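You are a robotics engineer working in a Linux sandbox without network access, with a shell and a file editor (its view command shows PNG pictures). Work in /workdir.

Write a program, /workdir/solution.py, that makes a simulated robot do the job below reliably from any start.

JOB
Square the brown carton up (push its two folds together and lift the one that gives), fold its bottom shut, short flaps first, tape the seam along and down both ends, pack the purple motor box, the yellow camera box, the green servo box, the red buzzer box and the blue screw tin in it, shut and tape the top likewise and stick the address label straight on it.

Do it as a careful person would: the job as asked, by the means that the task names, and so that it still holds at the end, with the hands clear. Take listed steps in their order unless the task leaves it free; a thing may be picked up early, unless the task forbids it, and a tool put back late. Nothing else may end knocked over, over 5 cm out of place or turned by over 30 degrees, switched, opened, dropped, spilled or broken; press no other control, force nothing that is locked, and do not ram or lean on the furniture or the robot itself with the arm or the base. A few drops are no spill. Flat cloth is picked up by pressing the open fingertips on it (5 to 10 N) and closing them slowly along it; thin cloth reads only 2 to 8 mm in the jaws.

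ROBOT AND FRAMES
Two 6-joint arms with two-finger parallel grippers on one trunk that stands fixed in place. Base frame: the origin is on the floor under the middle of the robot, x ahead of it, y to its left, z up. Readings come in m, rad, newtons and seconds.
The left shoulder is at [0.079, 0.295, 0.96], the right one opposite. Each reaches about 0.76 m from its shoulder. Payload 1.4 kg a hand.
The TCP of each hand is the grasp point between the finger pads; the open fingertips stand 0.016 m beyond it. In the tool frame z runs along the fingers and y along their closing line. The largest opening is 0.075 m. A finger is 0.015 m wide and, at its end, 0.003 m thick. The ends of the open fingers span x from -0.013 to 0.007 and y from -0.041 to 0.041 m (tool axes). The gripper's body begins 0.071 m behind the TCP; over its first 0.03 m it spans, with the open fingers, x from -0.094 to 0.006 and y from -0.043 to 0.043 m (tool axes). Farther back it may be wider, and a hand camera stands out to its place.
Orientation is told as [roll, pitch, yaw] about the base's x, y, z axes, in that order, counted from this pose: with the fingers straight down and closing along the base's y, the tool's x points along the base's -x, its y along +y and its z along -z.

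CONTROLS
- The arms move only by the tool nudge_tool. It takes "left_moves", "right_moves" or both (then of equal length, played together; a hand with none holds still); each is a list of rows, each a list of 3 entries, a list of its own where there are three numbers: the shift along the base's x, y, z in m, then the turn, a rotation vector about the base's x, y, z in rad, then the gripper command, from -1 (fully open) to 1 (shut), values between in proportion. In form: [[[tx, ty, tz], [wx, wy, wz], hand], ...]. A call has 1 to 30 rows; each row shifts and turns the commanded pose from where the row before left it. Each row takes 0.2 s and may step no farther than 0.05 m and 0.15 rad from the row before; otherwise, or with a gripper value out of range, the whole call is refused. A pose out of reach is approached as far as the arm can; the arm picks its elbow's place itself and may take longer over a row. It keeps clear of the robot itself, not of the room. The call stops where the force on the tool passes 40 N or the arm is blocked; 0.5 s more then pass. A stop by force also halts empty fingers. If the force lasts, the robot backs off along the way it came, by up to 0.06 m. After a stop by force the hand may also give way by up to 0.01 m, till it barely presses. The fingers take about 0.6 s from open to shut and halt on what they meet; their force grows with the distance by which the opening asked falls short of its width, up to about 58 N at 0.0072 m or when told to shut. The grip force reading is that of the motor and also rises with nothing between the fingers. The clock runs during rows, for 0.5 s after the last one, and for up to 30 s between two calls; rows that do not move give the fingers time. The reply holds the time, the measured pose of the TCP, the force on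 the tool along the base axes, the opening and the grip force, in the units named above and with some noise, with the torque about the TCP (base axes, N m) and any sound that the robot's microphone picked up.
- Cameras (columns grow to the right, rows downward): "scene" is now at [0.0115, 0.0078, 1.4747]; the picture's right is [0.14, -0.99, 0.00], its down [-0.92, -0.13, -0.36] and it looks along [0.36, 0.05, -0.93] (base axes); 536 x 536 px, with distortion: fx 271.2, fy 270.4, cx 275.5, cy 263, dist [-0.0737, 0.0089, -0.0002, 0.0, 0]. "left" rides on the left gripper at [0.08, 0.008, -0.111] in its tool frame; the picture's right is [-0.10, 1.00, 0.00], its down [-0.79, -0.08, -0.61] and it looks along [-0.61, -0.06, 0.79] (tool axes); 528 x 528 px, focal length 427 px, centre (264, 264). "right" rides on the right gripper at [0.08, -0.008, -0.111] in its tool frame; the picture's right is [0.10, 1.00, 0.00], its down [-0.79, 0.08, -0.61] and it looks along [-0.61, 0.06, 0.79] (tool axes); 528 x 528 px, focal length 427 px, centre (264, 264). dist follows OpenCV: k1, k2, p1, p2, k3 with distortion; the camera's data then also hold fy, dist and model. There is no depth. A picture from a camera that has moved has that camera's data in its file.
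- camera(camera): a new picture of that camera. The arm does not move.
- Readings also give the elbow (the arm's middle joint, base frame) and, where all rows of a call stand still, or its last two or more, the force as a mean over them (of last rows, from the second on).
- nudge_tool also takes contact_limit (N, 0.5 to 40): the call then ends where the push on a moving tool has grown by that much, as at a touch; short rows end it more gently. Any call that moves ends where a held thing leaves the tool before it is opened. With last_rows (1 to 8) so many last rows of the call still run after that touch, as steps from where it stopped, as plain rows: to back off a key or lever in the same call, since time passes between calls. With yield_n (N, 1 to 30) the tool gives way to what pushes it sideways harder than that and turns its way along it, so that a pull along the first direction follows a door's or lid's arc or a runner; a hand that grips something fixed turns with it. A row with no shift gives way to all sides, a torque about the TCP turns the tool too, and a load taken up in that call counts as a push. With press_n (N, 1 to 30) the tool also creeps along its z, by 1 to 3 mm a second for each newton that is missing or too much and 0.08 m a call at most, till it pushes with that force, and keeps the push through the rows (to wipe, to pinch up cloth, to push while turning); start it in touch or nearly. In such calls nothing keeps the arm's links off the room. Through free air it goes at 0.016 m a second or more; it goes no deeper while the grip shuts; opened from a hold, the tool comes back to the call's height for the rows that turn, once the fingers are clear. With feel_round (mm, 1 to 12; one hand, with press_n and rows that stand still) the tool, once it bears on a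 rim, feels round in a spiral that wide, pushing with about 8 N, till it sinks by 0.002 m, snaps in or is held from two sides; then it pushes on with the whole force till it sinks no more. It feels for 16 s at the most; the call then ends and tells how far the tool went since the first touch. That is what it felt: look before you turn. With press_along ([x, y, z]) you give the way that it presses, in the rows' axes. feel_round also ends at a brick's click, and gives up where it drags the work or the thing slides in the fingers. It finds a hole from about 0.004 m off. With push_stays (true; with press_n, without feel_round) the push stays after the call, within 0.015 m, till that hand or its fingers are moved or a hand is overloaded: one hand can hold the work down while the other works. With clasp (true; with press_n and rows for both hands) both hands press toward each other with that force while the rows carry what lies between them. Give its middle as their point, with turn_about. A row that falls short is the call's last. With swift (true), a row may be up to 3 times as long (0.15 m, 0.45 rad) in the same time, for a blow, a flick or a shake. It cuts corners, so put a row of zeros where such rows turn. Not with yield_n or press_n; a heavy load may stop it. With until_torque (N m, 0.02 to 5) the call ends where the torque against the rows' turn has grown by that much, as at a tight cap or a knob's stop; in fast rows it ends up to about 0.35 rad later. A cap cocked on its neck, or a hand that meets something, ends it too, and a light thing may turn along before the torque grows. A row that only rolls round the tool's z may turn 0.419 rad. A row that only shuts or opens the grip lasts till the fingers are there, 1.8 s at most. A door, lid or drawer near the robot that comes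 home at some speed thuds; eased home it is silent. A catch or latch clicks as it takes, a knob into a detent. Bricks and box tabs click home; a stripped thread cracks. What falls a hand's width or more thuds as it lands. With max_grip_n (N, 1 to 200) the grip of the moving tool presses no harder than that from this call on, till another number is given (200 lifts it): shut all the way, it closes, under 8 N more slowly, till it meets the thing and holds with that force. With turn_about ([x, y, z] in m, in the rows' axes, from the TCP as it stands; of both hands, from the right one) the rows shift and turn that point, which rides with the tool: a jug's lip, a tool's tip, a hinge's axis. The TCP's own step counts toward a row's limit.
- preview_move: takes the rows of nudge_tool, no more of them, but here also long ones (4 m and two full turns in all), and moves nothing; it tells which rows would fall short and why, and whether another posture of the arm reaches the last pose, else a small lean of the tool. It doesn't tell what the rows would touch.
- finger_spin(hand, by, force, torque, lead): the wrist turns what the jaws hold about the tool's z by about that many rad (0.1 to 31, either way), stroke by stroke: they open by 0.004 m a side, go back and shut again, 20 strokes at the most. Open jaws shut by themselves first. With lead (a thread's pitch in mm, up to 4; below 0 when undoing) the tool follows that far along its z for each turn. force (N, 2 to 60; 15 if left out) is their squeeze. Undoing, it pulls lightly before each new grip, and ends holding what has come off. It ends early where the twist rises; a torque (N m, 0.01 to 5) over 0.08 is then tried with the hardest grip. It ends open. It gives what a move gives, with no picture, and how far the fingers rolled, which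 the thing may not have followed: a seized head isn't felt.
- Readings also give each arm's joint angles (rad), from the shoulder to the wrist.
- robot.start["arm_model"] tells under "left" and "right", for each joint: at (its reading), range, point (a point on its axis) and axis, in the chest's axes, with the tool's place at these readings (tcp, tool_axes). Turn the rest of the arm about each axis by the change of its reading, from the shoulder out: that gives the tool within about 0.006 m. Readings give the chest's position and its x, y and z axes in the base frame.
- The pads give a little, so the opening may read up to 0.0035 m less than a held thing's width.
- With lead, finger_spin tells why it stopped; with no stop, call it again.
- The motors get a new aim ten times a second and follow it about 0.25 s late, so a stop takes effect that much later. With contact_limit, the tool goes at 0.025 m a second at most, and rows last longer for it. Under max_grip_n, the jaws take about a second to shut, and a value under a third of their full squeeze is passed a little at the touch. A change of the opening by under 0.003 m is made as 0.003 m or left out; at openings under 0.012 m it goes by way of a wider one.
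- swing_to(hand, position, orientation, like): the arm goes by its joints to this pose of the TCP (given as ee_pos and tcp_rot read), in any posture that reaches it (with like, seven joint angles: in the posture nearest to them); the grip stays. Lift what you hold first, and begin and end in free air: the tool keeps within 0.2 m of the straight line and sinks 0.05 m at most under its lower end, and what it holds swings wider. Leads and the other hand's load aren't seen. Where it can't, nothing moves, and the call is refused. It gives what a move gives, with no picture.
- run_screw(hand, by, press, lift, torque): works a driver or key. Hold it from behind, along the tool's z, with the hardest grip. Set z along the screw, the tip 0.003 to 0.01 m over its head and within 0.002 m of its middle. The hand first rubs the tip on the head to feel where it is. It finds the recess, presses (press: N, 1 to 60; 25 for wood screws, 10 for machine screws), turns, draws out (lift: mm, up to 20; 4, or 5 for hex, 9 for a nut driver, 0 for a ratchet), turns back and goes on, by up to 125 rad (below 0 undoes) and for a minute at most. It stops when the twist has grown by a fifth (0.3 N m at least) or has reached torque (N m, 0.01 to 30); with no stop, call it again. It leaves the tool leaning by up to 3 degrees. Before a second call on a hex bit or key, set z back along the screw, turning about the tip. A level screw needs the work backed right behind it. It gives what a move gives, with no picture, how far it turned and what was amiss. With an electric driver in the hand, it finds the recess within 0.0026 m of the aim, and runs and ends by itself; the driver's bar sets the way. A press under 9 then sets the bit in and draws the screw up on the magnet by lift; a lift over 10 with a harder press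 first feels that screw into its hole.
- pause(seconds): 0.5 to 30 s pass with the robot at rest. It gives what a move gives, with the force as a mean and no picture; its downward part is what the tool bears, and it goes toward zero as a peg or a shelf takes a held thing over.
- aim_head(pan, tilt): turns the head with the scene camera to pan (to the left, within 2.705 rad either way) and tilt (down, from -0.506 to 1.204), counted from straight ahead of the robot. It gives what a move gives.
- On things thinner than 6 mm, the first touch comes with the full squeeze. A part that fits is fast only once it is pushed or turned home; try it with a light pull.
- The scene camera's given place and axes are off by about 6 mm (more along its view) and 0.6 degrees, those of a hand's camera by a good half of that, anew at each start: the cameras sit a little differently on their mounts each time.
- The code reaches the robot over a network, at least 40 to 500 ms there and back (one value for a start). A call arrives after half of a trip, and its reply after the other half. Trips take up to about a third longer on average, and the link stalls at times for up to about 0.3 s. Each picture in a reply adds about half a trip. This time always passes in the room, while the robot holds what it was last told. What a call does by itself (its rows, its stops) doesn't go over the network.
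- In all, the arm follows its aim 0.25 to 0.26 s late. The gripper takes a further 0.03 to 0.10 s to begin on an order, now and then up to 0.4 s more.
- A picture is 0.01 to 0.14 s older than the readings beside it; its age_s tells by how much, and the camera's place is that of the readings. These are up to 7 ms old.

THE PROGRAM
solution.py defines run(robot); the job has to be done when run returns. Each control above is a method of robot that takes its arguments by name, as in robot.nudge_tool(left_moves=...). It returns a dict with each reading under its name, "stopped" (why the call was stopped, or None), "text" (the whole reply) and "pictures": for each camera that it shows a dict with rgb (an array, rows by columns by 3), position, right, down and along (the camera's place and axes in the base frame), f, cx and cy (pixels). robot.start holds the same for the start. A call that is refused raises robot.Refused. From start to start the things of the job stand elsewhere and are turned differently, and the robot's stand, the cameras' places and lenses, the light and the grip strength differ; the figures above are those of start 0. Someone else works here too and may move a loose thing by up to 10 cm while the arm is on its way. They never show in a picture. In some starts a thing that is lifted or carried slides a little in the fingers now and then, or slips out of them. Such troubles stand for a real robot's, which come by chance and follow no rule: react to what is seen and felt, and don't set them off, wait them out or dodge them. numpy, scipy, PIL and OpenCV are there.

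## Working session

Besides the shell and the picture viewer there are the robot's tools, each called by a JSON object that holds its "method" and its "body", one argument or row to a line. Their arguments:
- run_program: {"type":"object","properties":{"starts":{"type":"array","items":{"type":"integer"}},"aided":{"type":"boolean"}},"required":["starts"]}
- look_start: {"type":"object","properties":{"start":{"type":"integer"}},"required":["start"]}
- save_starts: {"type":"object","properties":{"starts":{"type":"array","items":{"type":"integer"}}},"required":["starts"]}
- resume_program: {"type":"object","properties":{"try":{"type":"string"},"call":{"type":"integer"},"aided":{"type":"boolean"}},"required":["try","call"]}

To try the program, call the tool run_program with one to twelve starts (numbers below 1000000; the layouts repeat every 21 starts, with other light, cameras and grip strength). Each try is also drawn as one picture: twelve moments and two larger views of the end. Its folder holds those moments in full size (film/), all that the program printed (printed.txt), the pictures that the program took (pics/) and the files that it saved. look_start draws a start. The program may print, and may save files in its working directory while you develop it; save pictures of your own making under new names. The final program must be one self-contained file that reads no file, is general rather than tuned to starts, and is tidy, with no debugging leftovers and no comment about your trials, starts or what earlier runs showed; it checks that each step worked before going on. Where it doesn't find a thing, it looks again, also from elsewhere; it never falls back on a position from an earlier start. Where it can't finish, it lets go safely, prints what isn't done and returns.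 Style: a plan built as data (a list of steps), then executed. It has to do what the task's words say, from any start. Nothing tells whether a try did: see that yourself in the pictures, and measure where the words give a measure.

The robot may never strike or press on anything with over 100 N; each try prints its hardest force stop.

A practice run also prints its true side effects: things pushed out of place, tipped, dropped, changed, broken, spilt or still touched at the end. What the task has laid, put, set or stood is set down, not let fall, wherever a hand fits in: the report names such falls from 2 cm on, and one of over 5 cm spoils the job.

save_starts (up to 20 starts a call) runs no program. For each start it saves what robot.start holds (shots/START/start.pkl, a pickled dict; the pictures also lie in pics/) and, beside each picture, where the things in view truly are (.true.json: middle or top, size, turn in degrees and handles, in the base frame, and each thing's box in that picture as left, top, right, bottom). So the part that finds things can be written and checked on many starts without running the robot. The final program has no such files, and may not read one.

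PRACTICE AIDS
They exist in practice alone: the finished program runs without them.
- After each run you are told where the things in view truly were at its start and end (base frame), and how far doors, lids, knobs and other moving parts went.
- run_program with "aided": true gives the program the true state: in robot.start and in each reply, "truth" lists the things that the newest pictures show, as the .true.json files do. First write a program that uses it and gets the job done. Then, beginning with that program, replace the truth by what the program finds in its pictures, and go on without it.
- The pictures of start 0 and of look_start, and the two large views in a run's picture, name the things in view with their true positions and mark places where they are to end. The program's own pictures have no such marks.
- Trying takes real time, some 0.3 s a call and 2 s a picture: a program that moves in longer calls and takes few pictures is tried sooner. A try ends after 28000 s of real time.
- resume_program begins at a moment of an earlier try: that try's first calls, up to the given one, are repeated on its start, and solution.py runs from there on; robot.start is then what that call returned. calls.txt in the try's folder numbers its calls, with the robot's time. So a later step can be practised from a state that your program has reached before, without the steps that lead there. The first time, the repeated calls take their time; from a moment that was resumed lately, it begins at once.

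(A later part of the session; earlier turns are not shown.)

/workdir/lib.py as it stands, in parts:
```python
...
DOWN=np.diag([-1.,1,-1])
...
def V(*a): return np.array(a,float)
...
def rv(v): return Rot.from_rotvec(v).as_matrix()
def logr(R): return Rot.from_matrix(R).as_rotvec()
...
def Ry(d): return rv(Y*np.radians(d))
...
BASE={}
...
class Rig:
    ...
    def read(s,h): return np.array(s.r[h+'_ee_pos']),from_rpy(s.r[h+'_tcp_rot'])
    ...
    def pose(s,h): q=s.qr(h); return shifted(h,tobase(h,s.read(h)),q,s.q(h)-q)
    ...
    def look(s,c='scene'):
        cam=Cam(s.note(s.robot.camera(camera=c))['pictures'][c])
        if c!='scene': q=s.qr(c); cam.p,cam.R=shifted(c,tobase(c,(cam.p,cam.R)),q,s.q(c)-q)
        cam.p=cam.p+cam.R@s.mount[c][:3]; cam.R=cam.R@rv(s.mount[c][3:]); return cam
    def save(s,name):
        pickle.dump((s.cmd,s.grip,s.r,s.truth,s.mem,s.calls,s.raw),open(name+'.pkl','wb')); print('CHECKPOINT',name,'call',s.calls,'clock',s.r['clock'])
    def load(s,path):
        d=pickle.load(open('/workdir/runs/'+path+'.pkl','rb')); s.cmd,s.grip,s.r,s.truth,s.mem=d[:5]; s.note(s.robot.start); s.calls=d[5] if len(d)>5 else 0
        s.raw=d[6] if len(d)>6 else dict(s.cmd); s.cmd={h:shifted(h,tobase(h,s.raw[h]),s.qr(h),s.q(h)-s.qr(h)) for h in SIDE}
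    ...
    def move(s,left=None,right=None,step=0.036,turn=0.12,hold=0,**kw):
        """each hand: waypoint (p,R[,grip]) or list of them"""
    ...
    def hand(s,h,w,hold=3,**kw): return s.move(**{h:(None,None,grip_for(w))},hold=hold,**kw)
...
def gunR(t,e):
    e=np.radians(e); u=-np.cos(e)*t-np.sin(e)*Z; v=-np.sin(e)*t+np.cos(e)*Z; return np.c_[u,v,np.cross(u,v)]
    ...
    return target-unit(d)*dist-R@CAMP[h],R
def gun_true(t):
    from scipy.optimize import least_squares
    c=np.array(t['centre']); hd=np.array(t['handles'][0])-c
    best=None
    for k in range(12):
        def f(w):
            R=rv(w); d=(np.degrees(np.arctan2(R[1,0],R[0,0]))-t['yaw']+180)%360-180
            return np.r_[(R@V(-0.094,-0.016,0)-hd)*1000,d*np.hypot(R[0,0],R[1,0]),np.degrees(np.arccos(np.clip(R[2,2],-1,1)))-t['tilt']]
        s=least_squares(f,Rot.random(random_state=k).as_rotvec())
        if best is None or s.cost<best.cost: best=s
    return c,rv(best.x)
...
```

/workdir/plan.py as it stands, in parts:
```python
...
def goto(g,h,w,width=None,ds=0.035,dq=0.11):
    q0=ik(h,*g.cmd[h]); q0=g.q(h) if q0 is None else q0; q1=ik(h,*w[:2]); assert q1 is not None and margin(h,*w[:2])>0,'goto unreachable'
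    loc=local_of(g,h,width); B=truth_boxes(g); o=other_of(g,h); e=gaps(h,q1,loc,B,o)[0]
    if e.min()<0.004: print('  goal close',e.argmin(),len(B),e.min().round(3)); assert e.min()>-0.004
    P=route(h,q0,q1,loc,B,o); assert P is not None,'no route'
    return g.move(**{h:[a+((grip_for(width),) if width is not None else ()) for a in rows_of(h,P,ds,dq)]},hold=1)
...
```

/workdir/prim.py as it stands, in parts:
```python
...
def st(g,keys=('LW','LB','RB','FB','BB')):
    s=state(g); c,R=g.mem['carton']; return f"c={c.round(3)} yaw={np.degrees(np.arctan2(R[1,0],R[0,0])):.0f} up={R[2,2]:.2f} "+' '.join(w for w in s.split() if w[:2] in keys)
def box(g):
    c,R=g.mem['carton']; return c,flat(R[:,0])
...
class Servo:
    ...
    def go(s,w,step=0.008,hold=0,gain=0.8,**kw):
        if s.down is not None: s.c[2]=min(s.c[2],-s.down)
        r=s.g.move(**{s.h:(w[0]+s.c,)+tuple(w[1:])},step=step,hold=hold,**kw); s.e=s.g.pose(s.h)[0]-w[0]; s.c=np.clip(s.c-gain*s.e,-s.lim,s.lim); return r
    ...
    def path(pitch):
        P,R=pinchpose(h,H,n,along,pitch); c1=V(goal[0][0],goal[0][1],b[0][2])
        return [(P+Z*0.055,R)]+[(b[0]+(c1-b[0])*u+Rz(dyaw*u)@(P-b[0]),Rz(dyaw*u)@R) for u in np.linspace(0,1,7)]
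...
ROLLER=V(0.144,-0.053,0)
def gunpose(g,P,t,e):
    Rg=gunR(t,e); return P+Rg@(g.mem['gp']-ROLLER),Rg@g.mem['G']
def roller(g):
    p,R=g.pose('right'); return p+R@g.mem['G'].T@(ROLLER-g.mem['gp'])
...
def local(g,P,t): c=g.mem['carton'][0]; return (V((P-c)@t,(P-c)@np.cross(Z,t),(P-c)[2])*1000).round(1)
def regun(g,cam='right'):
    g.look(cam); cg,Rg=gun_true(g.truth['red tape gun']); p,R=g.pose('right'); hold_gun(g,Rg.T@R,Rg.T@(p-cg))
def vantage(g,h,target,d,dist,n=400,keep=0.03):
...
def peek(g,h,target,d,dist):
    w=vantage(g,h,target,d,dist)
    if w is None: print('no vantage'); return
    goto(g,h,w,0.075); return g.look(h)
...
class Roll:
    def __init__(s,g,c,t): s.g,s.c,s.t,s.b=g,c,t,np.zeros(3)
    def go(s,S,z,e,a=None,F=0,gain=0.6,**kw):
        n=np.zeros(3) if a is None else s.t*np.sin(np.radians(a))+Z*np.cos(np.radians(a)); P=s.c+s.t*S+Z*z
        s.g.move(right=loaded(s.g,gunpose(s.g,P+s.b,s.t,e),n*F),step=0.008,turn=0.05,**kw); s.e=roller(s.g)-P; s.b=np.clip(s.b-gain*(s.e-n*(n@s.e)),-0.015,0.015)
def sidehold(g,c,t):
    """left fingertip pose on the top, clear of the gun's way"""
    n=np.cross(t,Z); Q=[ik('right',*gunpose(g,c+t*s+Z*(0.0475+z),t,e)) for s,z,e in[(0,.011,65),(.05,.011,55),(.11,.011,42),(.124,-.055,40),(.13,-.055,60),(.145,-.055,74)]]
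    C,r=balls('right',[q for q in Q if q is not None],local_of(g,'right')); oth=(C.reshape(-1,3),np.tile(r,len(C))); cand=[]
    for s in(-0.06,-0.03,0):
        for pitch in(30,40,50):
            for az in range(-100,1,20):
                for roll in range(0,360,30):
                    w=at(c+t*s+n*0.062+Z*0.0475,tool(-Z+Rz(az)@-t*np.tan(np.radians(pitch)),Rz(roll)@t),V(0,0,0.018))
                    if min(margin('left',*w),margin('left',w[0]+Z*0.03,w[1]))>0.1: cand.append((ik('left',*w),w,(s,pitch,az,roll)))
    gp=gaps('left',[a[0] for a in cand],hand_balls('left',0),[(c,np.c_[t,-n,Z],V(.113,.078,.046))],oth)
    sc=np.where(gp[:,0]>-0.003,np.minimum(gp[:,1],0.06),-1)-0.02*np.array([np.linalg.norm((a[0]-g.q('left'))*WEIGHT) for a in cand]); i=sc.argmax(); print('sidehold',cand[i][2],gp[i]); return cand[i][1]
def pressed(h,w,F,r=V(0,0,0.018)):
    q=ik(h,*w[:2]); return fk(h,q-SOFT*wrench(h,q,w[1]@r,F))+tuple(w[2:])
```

View /workdir/v/a.png

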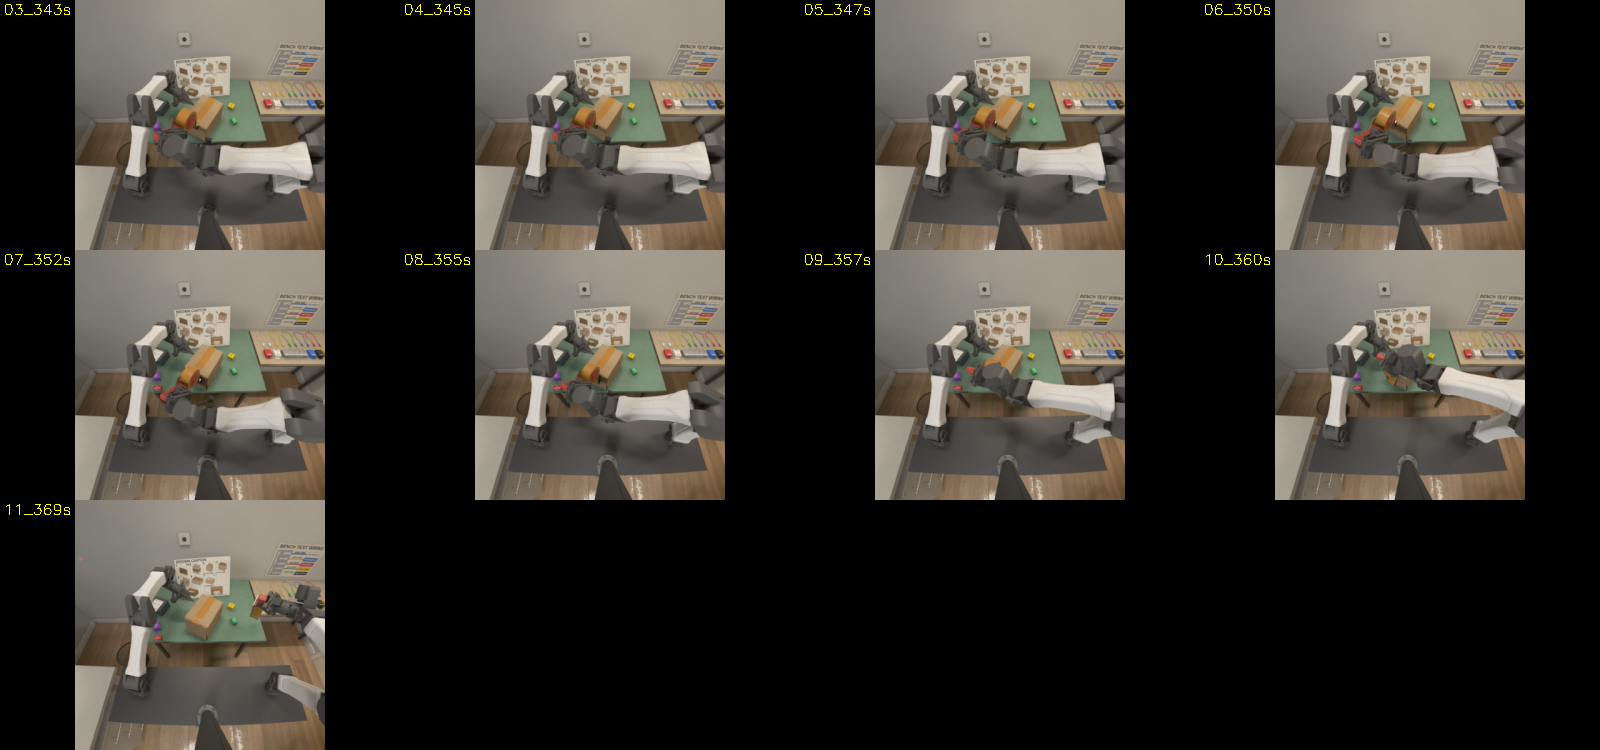

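```bash
cd /workdir; for r in 055 056 057 058 059 060 061 062 063 064; do echo $r $(ls runs/${r}*/pics/*.png | grep -v scene | xargs -n1 basename 2>/dev/null | tr '\n' ' '); done; python see.py 064 2 528 '*right*' '*left*'
```

```text
055 260_left.png 266_right.png
056 271_right.png 293_left.png 306_left.png
057 309_left.png
058 310_left.png 314_left.png 325_left.png
059 326_left.png 327_right.png 331_left.png 342_left.png 349_left.png 358_left.png 361_left.png 364_left.png 367_left.png 370_left.png
060 372_left.png 374_left.png 377_left.png 381_left.png
061 387_right.png 389_right.png 392_right.png 394_right.png 397_right.png 399_right.png 403_right.png 405_right.png 408_right.png 410_right.png 413_right.png 415_right.png 419_right.png 421_right.png 424_right.png 426_right.png 429_right.png 431_right.png 435_right.png 437_right.png 440_right.png 442_right.png 445_right.png 447_right.png
062 344_left.png 367_left.png 377_left.png
063 327_left.png 328_right.png
064 327_left.png 328_right.png
/workdir/runs/064_start4 23 pics
```

View /workdir/v/a.png

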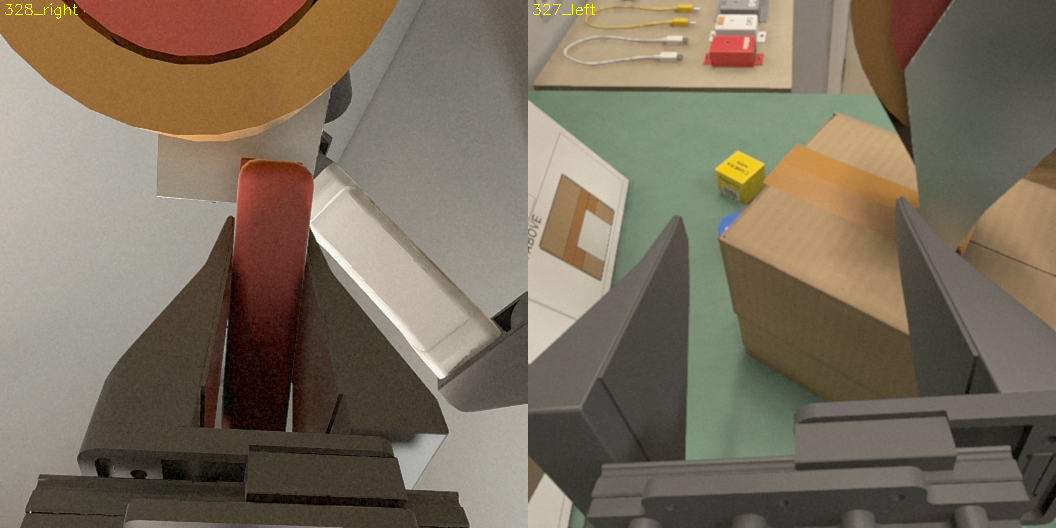

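```bash
cd /workdir
python - <<'E'
s=open('prim.py').read()
s=s.replace("for s in(-0.06,-0.03,0):","for s in(-0.075,-0.06):").replace("n*0.062","n*0.042")
open('prim.py','w').write(s)
E
cat > solution.py <<'E'
import sys; sys.path.insert(0,'/workdir')
from prim import *
def run(robot):
    g=Rig(robot); g.load('058_start4/a'); print(st(g)); c,t=box(g); regun(g); r=Roll(g,c,t)
    def info(tag):
        s=st(g,()); cg,Rg=gun_true(g.truth['red tape gun']); print(tag,local(g,roller(g),t),'true',local(g,cg+Rg@ROLLER,t),'e',np.degrees(np.arcsin(-Rg[2,0])).round(),(r.b*1000).round(),s[:22])
    info('start')
    g.hand("left",0); w=sidehold(g,c,t); goto(g,'left',(w[0]+Z*0.03,w[1]),0); s=Servo(g,'left'); s.go((w[0]+Z*0.015,w[1])); s.go((w[0]+Z*0.006,w[1])); w=(w[0]+s.c*V(1,1,0),w[1]); g.move(left=w,step=0.01); g.move(left=pressed('left',w,Z*8),step=0.004,turn=0.03,hold=2); print(g.pose('left')[0]-w[0]); g.save('a')
    for S,e in((0.03,62),(0.055,54),(0.08,47),(0.095,42)): r.go(S,0.058,e,0,2); info(S)
    g.save('b')
    r.go(0.103,0.058,40,0,1.5); info(103)
    r.go(0.108,0.058,38,0,1); info(108)
    r.go(0.112,0.059,38); info('free')
    for a in(30,60,90): r.go(0.1135+0.0135*np.sin(np.radians(a)),0.047+0.0135*np.cos(np.radians(a)),38); info(a)
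    r.go(0.126,0.042,38); info(42); g.save('c')
    for z,F in((0.041,1),(0.04,2),(0.03,2),(0.015,2),(0,2),(-0.015,2)): r.go(0.124,z,38,90,F); info(z)
    g.save('d')
    for e in(44,50,55,60): r.go(0.124+max(0,e-52)*0.0006,-0.015,e,90,2); info(e)
    p,R=g.cmd['right']; g.move(right=[(p+t*0.05,R),(p+t*0.05+Z*0.09,R)],step=0.01)
    g.move(left=(w[0]+Z*0.03,w[1])); goto(g,'right',gunpose(g,V(0.5,-0.3,0.9),t,50)); print(st(g)); g.save('e')
    peek(g,'left',c+t*0.113+Z*0.01,-t-Z*0.7,0.2); peek(g,'left',c-t*0.113+Z*0.01,t*0.4-Z*0.9+np.cross(Z,t)*0.5,0.22)
E
```

```text
(no output)
```

{"method": "resume_program", "body": {
  "try": "058_start4",
  "call": 278,
  "aided": true
}}

```text
start 4: the program ran to its end; ended at 378 s after 57 calls; force stops 0; side effects: pc gun is still touched; picture: runs/065_start4/film.png
truly, at the start (base frame, m): brown carton middle [0.453, 0.122, 0.742], turned -90.0 degrees; purple motor box middle [0.457, 0.342, 0.764], turned 11.0 degrees; brown carton inside top [0.414, 0.122, 0.818], turned -90.0 degrees; yellow camera box middle [0.638, -0.199, 0.758], turned -35.0 degrees; green servo box middle [0.503, -0.2, 0.757], turned -158.0 degrees; red buzzer box middle [0.374, 0.324, 0.753], turned 97.0 degrees; blue screw tin middle [0.631, -0.108, 0.756], turned -2.0 degrees; address label middle [0.608, 0.371, 0.815], turned -114.0 degrees; brown carton left bottom flap middle [0.373, 0.157, 0.748], turned to 0.0 degrees (shut 90.0, open 0.0); brown carton front bottom flap middle [0.37, 0.122, 0.742], turned to 0.0 degrees (shut 90.0, open 0.0); brown carton left wall middle [0.453, 0.157, 0.748], turned to 2.0 degrees (shut 90.0, open 0.0); brown carton left top flap middle [0.533, 0.158, 0.748], turned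 to 0.0 degrees (shut 90.0, open 0.0); red tape gun middle [0.534, -0.318, 0.769], turned 3.0 degrees; brown carton front top flap middle [0.537, 0.122, 0.742], turned to 0.0 degrees (shut 90.0, open 0.0); brown carton back bottom flap middle [0.37, -0.028, 0.751], turned to 0.0 degrees (shut 90.0, open 0.0); brown carton back wall middle [0.454, -0.028, 0.751], turned to 178.0 degrees (shut 90.0, open 0.0)
truly, at the end (base frame, m): brown carton middle [0.447, -0.055, 0.861], turned -31.0 degrees; brown carton inside top [0.487, 0.011, 0.901], turned -31.0 degrees; yellow camera box middle [0.638, -0.199, 0.758], turned -35.0 degrees; green servo box middle [0.503, -0.2, 0.757], turned -158.0 degrees; address label middle [0.608, 0.371, 0.815], turned -114.0 degrees; brown carton left wall middle [0.39, 0.069, 0.861], turned to 90.3 degrees (shut 90.0, open 0.0); red tape gun middle [0.448, -0.266, 1.033], turned -22.0 degrees; brown carton left bottom flap middle [0.423, 0.049, 0.902], turned to 91.9 degrees (shut 90.0, open 0.0); brown carton left top flap middle [0.391, 0.068, 0.782], turned to 1.0 degrees (shut 90.0, open 0.0); brown carton front bottom flap middle [0.467, -0.022, 0.908], turned to 88.4 degrees (shut 90.0, open 0.0); brown carton back bottom flap middle [0.506, 0.045, 0.908], turned to 88.6 degrees (shut 90.0, open 0.0); brown carton back wall middle [0.525, 0.078, 0.861], turned to 89.7 degrees (shut 90.0, open 0.0); brown carton front top flap middle [0.447, -0.055, 0.778], turned to 0.0 degrees (shut 90.0, open 0.0); brown carton back top flap middle [0.525, 0.077, 0.778], turned to 1.8 degrees (shut 90.0, open 0.0); brown carton right wall middle [0.582, -0.046, 0.861], turned to 90.3 degrees (shut 90.0, open 0.0); label feeder middle [0.632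, 0.36, 0.777], turned -114.0 degrees
truly, parts that move: brown carton left bottom flap turns from 90 (shut) to 0 (open) degrees: 0 at the start, 0 to 92 on the way, 91.9 at the end; brown carton front bottom flap turns from 90 (shut) to 0 (open) degrees: 0 at the start, 0 to 88.7 on the way, 88.4 at the end; brown carton left wall turns from 90 (shut) to 0 (open) degrees: 2 at the start, 2 to 90.3 on the way, 90.3 at the end; brown carton left top flap turns from 90 (shut) to 0 (open) degrees: 0 at the start, 0 to 1 on the way, 1 at the end; brown carton front top flap turns from 90 (shut) to 0 (open) degrees: 0 at the start, -0.2 to 0.8 on the way, 0 at the end; brown carton back bottom flap turns from 90 (shut) to 0 (open) degrees: 0 at the start, 0 to 88.7 on the way, 88.6 at the end; brown carton back wall turns from 90 (shut) to 0 (open) degrees: 178 at the start, 89.7 to 178 on the way, 89.7 at the end; brown carton right bottom flap turns from 90 (shut) to 0 (open) degrees: 93.3 at the start, 93.3 to 93.3 on the way, 93.3 at the end
88 RB=93 LB=92 FB=89
start [10.3 -6.5 58.4] true [10.3 -6.5 58.4] e 68.0 [0. 0. 0.] c=[0.486 0.011 0.861] 
sidehold (-0.06, 50, -40, 0) [-0.0017  0.0054]
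[-0.0006  0.0017 -0.0004]
CHECKPOINT a call 287 clock 335.7
  SOUND heard rip
0.03 [31.  -4.4 60.1] true [31.2 -4.5 58.8] e 62.0 [-1. -3.  0.] c=[0.486 0.011 0.861] 
0.055 [55.4 -0.2 60.1] true [-49.6  -0.3 166.9] e 35.0 [-1. -3.  0.] c=[0.486 0.011 0.861] 
0.08 [67.3 16.3 60.1] true [67.2 13.6 58.2] e 47.0 [-2.  9.  0.] c=[0.486 0.011 0.861] 
0.095 [96.4 -3.1 60.9] true [ 96.9 -19.9  59.7] e 41.0 [-3.  6.  0.] c=[0.486 0.012 0.861] 
CHECKPOINT b call 295 clock 343.3
103 [111.4  -4.   57.6] true [ 37.7 -30.3 185.2] e 22.0 [0. 1. 0.] c=[0.486 0.012 0.861] 
108 [114.5   0.1  53. ] true [118.2 -15.4  49.9] e 40.0 [ 4. -1.  0.] c=[0.486 0.012 0.861] 
free [114.1  -1.8  53.9] true [ 41.8 -27.7 184.8] e 20.0 [ 4. -4.  3.] c=[0.486 0.012 0.861] 
30 [117.3  -2.   59.7] true [120.2 -16.7  57.3] e 39.0 [ 2. -4.  2.] c=[0.486 0.012 0.861] 
  SOUND heard snap
60 [121.6   1.8  56.4] true [124.  -14.5  52.7] e 38.0 [ 1. -3.  1.] c=[0.486 0.012 0.861] 
90 [124.    2.4  49.4] true [125.9 -12.8  46.6] e 38.0 [-0. -1. -1.] c=[0.486 0.012 0.861] 
42 [124.    1.6  42.9] true [127.2 -14.6  40.4] e 38.0 [-1. -1. -1.] c=[0.486 0.012 0.861] 
CHECKPOINT c call 309 clock 350.6
0.041 [120.4   4.   41.9] true [125.  -12.9  38.6] e 38.0 [ 0.  1. -2.] c=[0.486 0.012 0.861] 
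0.04 [118.7   4.8  38.6] true [125.  -12.9  34.6] e 38.0 [ 2.  3. -1.] c=[0.486 0.012 0.861] 
0.03 [118.4   2.9  31.4] true [ 53.2 -20.  165. ] e 18.0 [ 2.  4. -1.] c=[0.486 0.012 0.861] 
0.015 [118.5   2.3  15.8] true [124.6 -14.7  13.1] e 37.0 [ 3.  5. -2.] c=[0.486 0.012 0.861] 
0 [118.3   0.8   1.5] true [123.7 -15.2  -0.9] e 37.0 [ 3.  5. -3.] c=[0.486 0.012 0.861] 
-0.015 [119.2   0.2 -14.8] true [122.4 -17.9 -16.5] e 37.0 [ 2.  5. -3.] c=[0.486 0.012 0.861] 
CHECKPOINT d call 321 clock 357.1
44 [118.7  -5.2 -14.3] true [124.7 -20.9 -18.9] e 44.0 [ 1.  1. -3.] c=[0.486 0.012 0.861] 
50 [119.6  -5.  -14.4] true [125.7 -21.8 -17.9] e 49.0 [-1. -2. -4.] c=[0.486 0.012 0.861] 
55 [123.2  -7.9 -10.7] true [130.7 -25.5 -12.9] e 54.0 [-4. -6. -6.] c=[0.486 0.011 0.861] 
60 [127.5  -9.4  -8.5] true [134.7 -27.8  -9.3] e 59.0 [ -7. -11. -10.] c=[0.486 0.011 0.861] 
  SHORT right hand row 14 (row 14: the arm would meet the other arm; short by 0.01 m and 0.0 rad)
c=[0.486 0.012 0.861] yaw=149 up=-1.00 BB=89 RB=93 FB=88 LB=92
CHECKPOINT e call 333 clock 373.7
no vantage
```

```bash
cd /workdir; ls runs/065_start4/pics | grep png | tr '\n' ' '; CROP=210,170,140 python see.py 065 3 528 -- 2>/dev/null; CROP=210,170,140 python see.py 065 3 528 '*left*' -2:-1 -4:-3 '*right*'
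```

```text
327_left.png 328_scene.png 329_right.png 330_scene.png 338_scene.png 340_scene.png 342_scene.png 344_scene.png 346_scene.png 348_scene.png 350_scene.png 352_scene.png 354_scene.png 356_scene.png 358_scene.png 360_scene.png 362_scene.png 364_scene.png 366_scene.png 368_scene.png 370_scene.png 372_scene.png 374_scene.png 376_scene.png 378_scene.png 382_scene.png 384_left.png /workdir/runs/065_start4 27 pics
```

View /workdir/v/a.png

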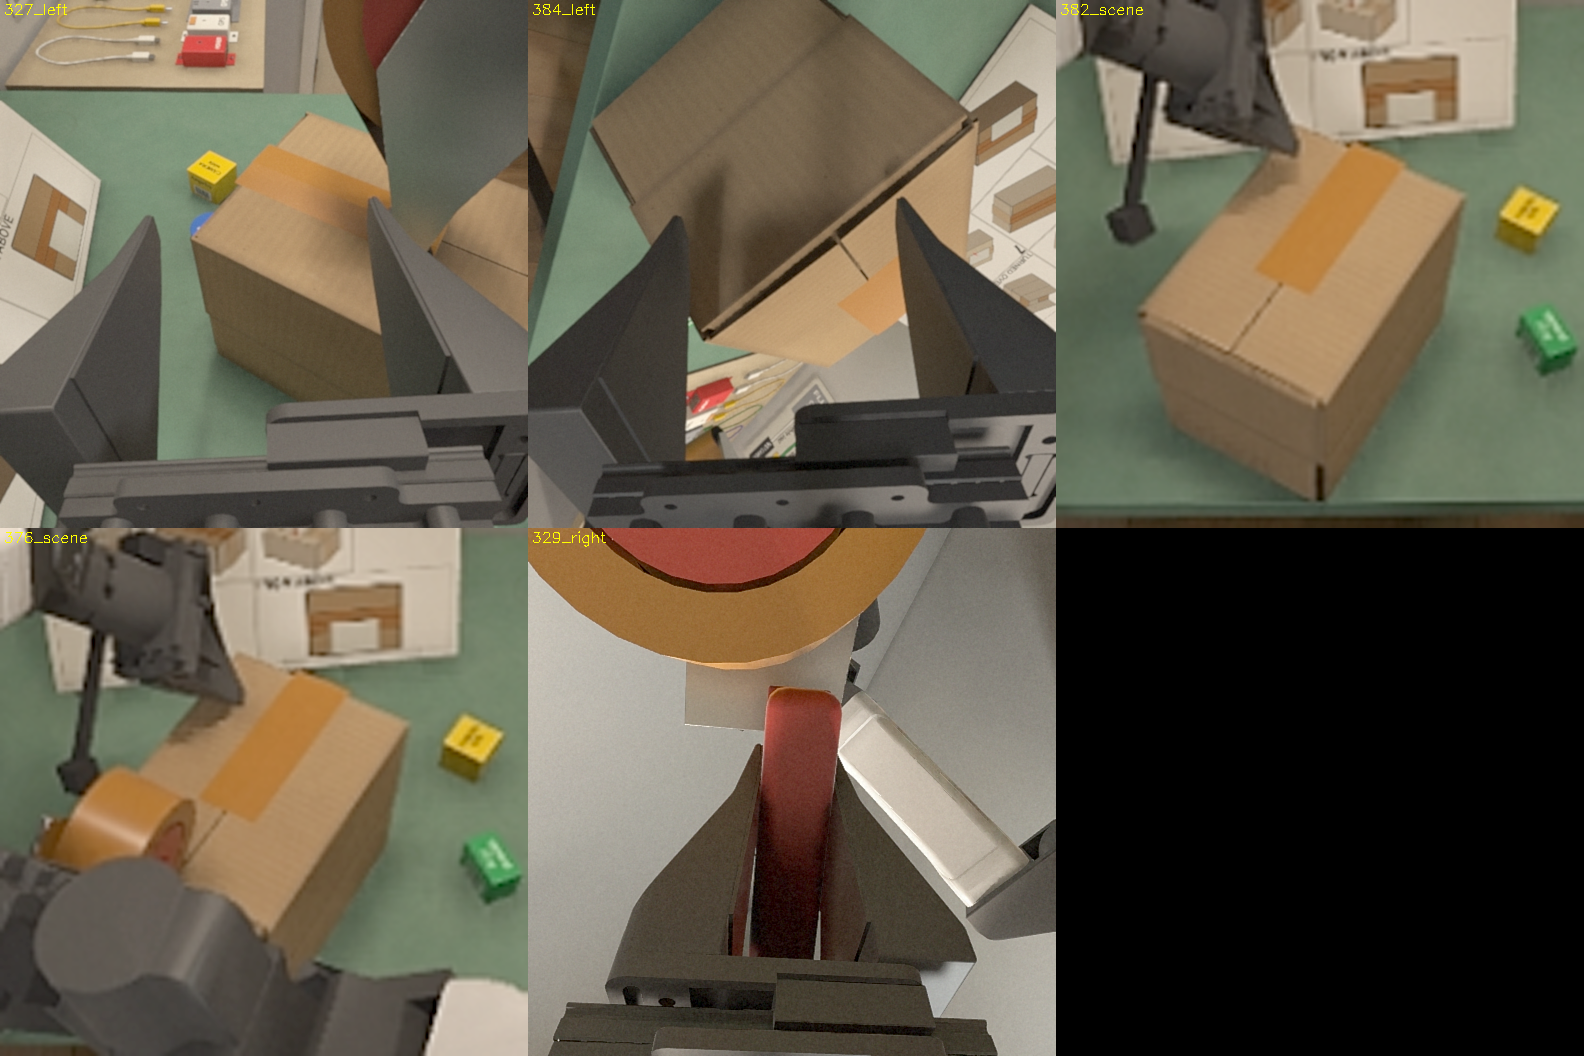

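```bash
cd /workdir; python - <<'E'
s=open('lib.py').read()
s=s.replace("def gun_true(t):","def gun_true(t,R0=None):").replace("    for k in range(12):\n        def f(w):","    for k in range(12 if R0 is None else 1):\n        def f(w):").replace("Rot.random(random_state=k).as_rotvec())","Rot.random(random_state=k).as_rotvec() if R0 is None else logr(R0))")
open('lib.py','w').write(s)
s=open('prim.py').read()
s=s.replace("cg,Rg=gun_true(g.truth['red tape gun']); p,R=g.pose('right');","p,R=g.pose('right'); cg,Rg=gun_true(g.truth['red tape gun'],R@g.mem['G'].T);")
s=s.replace("def gunpose(g,P,t,e):\n    Rg=gunR(t,e);","def gunpose(g,P,t,e,tilt=0):\n    Rg=rv(t*np.radians(tilt))@gunR(t,e);")
s=s.replace("def go(s,S,z,e,a=None,F=0,gain=0.6,**kw):","def go(s,S,z,e,a=None,F=0,gain=0.6,tilt=0,**kw):").replace("gunpose(s.g,P+s.b,s.t,e),n*F)","gunpose(s.g,P+s.b,s.t,e,tilt),n*F)")
s+='''
def guninfo(g,t,cam='scene'):
    s=st(g,()) if cam=='scene' else g.look(cam) and ''; cg,Rg=gun_true(g.truth['red tape gun'],g.pose('right')[1]@g.mem['G'].T); n=np.cross(Z,t)
    return f"{local(g,roller(g),t)} true {local(g,cg+Rg@ROLLER,t)} e {np.degrees(np.arcsin(-Rg[2,0])):.0f} w.z {np.degrees(Rg[2,2]):.1f} w.t {np.degrees(Rg[:,2]@t):.1f} {s[:22]}"
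'''
open('prim.py','w').write(s)
E
cat > solution.py <<'E'
import sys; sys.path.insert(0,'/workdir')
from prim import *
def run(robot):
    g=Rig(robot); g.load('065_start4/e'); st(g); c,t=box(g); regun(g); n=np.cross(Z,t)
    goto(g,'left',(V(0.3,0.42,1.03),Ry(-25)@DOWN)); 
    def info(tag): print(tag,guninfo(g,t))
    r=Roll(g,c+n*0.045,t); goto(g,'right',gunpose(g,r.c-t*0.09+Z*0.085,t,65)); r.go(-0.09,0.075,65); r.go(-0.09,0.066,65); regun(g); r.go(-0.09,0.063,65); g.save('a')
    for k,S in enumerate(np.arange(-0.09,0.091,0.02)):
        r.go(S,0.058,55,0,2,tilt=max(0,k-1)*0.8)
        if k%2: info(round(S,2))
    for z in(0.07,0.09,0.11,0.13,0.15): r.go(0.09,z,55); print(z)
    info('up')
    r=Roll(g,c-n*0.045,t); goto(g,'right',gunpose(g,r.c-t*0.09+Z*0.085,t,65)); r.go(-0.09,0.075,65); r.go(-0.09,0.066,65); regun(g); r.go(-0.09,0.063,65)
    for S in(-0.09,-0.07,-0.05,-0.03): r.go(S,0.058,55,0,2)
    info('laid')
    for S in np.arange(-0.03,0.1,0.01): r.go(S,0.066,45); print(round(S,2),end=' ')
    info('free'); goto(g,'right',gunpose(g,V(0.5,-0.3,0.9),t,50)); print(st(g)); g.save('b')
E
```

```text
(no output)
```

{"method": "resume_program", "body": {
  "try": "065_start4",
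  "call": 333,
  "aided": true
}}

```text
start 4: the program ran to its end; ended at 434 s after 55 calls; force stops 0; side effects: pc gun is still touched; picture: runs/066_start4/film.png
truly, at the start (base frame, m): brown carton middle [0.453, 0.122, 0.742], turned -90.0 degrees; purple motor box middle [0.457, 0.342, 0.764], turned 11.0 degrees; brown carton inside top [0.414, 0.122, 0.818], turned -90.0 degrees; yellow camera box middle [0.638, -0.199, 0.758], turned -35.0 degrees; green servo box middle [0.503, -0.2, 0.757], turned -158.0 degrees; red buzzer box middle [0.374, 0.324, 0.753], turned 97.0 degrees; blue screw tin middle [0.631, -0.108, 0.756], turned -2.0 degrees; address label middle [0.608, 0.371, 0.815], turned -114.0 degrees; brown carton left bottom flap middle [0.373, 0.157, 0.748], turned to 0.0 degrees (shut 90.0, open 0.0); brown carton front bottom flap middle [0.37, 0.122, 0.742], turned to 0.0 degrees (shut 90.0, open 0.0); brown carton left wall middle [0.453, 0.157, 0.748], turned to 2.0 degrees (shut 90.0, open 0.0); brown carton left top flap middle [0.533, 0.158, 0.748], turned to 0.0 degrees (shut 90.0, open 0.0); red tape gun middle [0.534, -0.318, 0.769], turned 3.0 degrees; brown carton front top flap middle [0.537, 0.122, 0.742], turned to 0.0 degrees (shut 90.0, open 0.0); brown carton back bottom flap middle [0.37, -0.028, 0.751], turned to 0.0 degrees (shut 90.0, open 0.0); brown carton back wall middle [0.454, -0.028, 0.751], turned to 178.0 degrees (shut 90.0, open 0.0)
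truly, at the end (base frame, m): brown carton middle [0.447, -0.055, 0.861], turned -31.0 degrees; purple motor box middle [0.457, 0.342, 0.764], turned 11.0 degrees; brown carton inside top [0.487, 0.011, 0.901], turned -31.0 degrees; yellow camera box middle [0.638, -0.199, 0.758], turned -35.0 degrees; green servo box middle [0.503, -0.2, 0.757], turned -158.0 degrees; red buzzer box middle [0.374, 0.324, 0.753], turned 97.0 degrees; blue screw tin middle [0.631, -0.108, 0.756], turned -2.0 degrees; address label middle [0.608, 0.371, 0.815], turned -114.0 degrees; red tape gun middle [0.453, -0.277, 1.034], turned -31.0 degrees; brown carton front bottom flap middle [0.467, -0.022, 0.908], turned to 88.3 degrees (shut 90.0, open 0.0); brown carton right bottom flap middle [0.549, -0.027, 0.901], turned to 93.2 degrees (shut 90.0, open 0.0); brown carton right wall middle [0.582, -0.046, 0.861], turned to 90.3 degrees (shut 90.0, open 0.0); brown carton left bottom flap middle [0.423, 0.049, 0.902], turned to 91.9 degrees (shut 90.0, open 0.0); brown carton back bottom flap middle [0.506, 0.045, 0.908], turned to 88.5 degrees (shut 90.0, open 0.0); brown carton front top flap middle [0.447, -0.055, 0.778], turned to 0.0 degrees (shut 90.0, open 0.0); brown carton left wall middle [0.39, 0.069, 0.861], turned to 90.3 degrees (shut 90.0, open 0.0)
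truly, parts that move: brown carton left bottom flap turns from 90 (shut) to 0 (open) degrees: 0 at the start, 0 to 92 on the way, 91.9 at the end; brown carton front bottom flap turns from 90 (shut) to 0 (open) degrees: 0 at the start, 0 to 88.7 on the way, 88.3 at the end; brown carton left wall turns from 90 (shut) to 0 (open) degrees: 2 at the start, 2 to 90.3 on the way, 90.3 at the end; brown carton left top flap turns from 90 (shut) to 0 (open) degrees: 0 at the start, 0 to 1 on the way, 1 at the end; brown carton front top flap turns from 90 (shut) to 0 (open) degrees: 0 at the start, 0 to 0 on the way, 0 at the end; brown carton back bottom flap turns from 90 (shut) to 0 (open) degrees: 0 at the start, 0 to 88.7 on the way, 88.5 at the end; brown carton back wall turns from 90 (shut) to 0 (open) degrees: 178 at the start, 89.7 to 178 on the way, 89.7 at the end; brown carton right bottom flap turns from 90 (shut) to 0 (open) degrees: 93.3 at the start, 93.2 to 93.3 on the way, 93.2 at the end
CHECKPOINT a call 341 clock 384.5
-0.07 [-70.8  45.6  56.5] true [-71.2  48.1  57.2] e 55 w.z -1.0 w.t -0.1 c=[0.486 0.011 0.861] 
-0.03 [-30.4  43.9  57.2] true [-30.3  46.6  57.3] e 55 w.z -0.1 w.t 0.8 c=[0.486 0.011 0.861] 
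0.01 [10.6 43.2 57.4] true [ 9.9 47.2 57.4] e 55 w.z 2.0 w.t -0.5 c=[0.486 0.011 0.861] 
0.05 [50.7 44.1 58.7] true [47.5 46.5 61. ] e 54 w.z 3.1 w.t -0.7 c=[0.486 0.011 0.861] 
0.09 [91.1 43.5 60.9] true [88.5 46.9 61.9] e 54 w.z 4.0 w.t 0.6 c=[0.486 0.011 0.861] 
0.07
0.09
0.11
0.13
0.15
up [ 89.9  43.7 157.1] true [ 89.5  46.3 157.1] e 54 w.z -4.0 w.t -0.6 c=[0.486 0.011 0.861] 
laid [-31.1 -45.3  57.8] true [-30.1 -46.2  57.8] e 54 w.z -1.0 w.t -0.5 c=[0.486 0.011 0.861] 
-0.03 -0.02 -0.01 0.0 0.01 0.02 0.03 0.04 0.05 0.06 0.07 0.08 0.09 free [ 89.4 -44.9  73.3] true [ 88.1 -46.9  75.3] e 43 w.z -4.0 w.t -0.7 c=[0.486 0.011 0.861] 
c=[0.486 0.011 0.861] yaw=149 up=-1.00 LW=90 FB=88 RB=93 LB=92 BB=88
CHECKPOINT b call 388 clock 433.6
```

```bash
cd /workdir; CROP=210,170,140 python see.py 066 2 528 -1: '*right*'
```

```text
/workdir/runs/066_start4 14 pics
```

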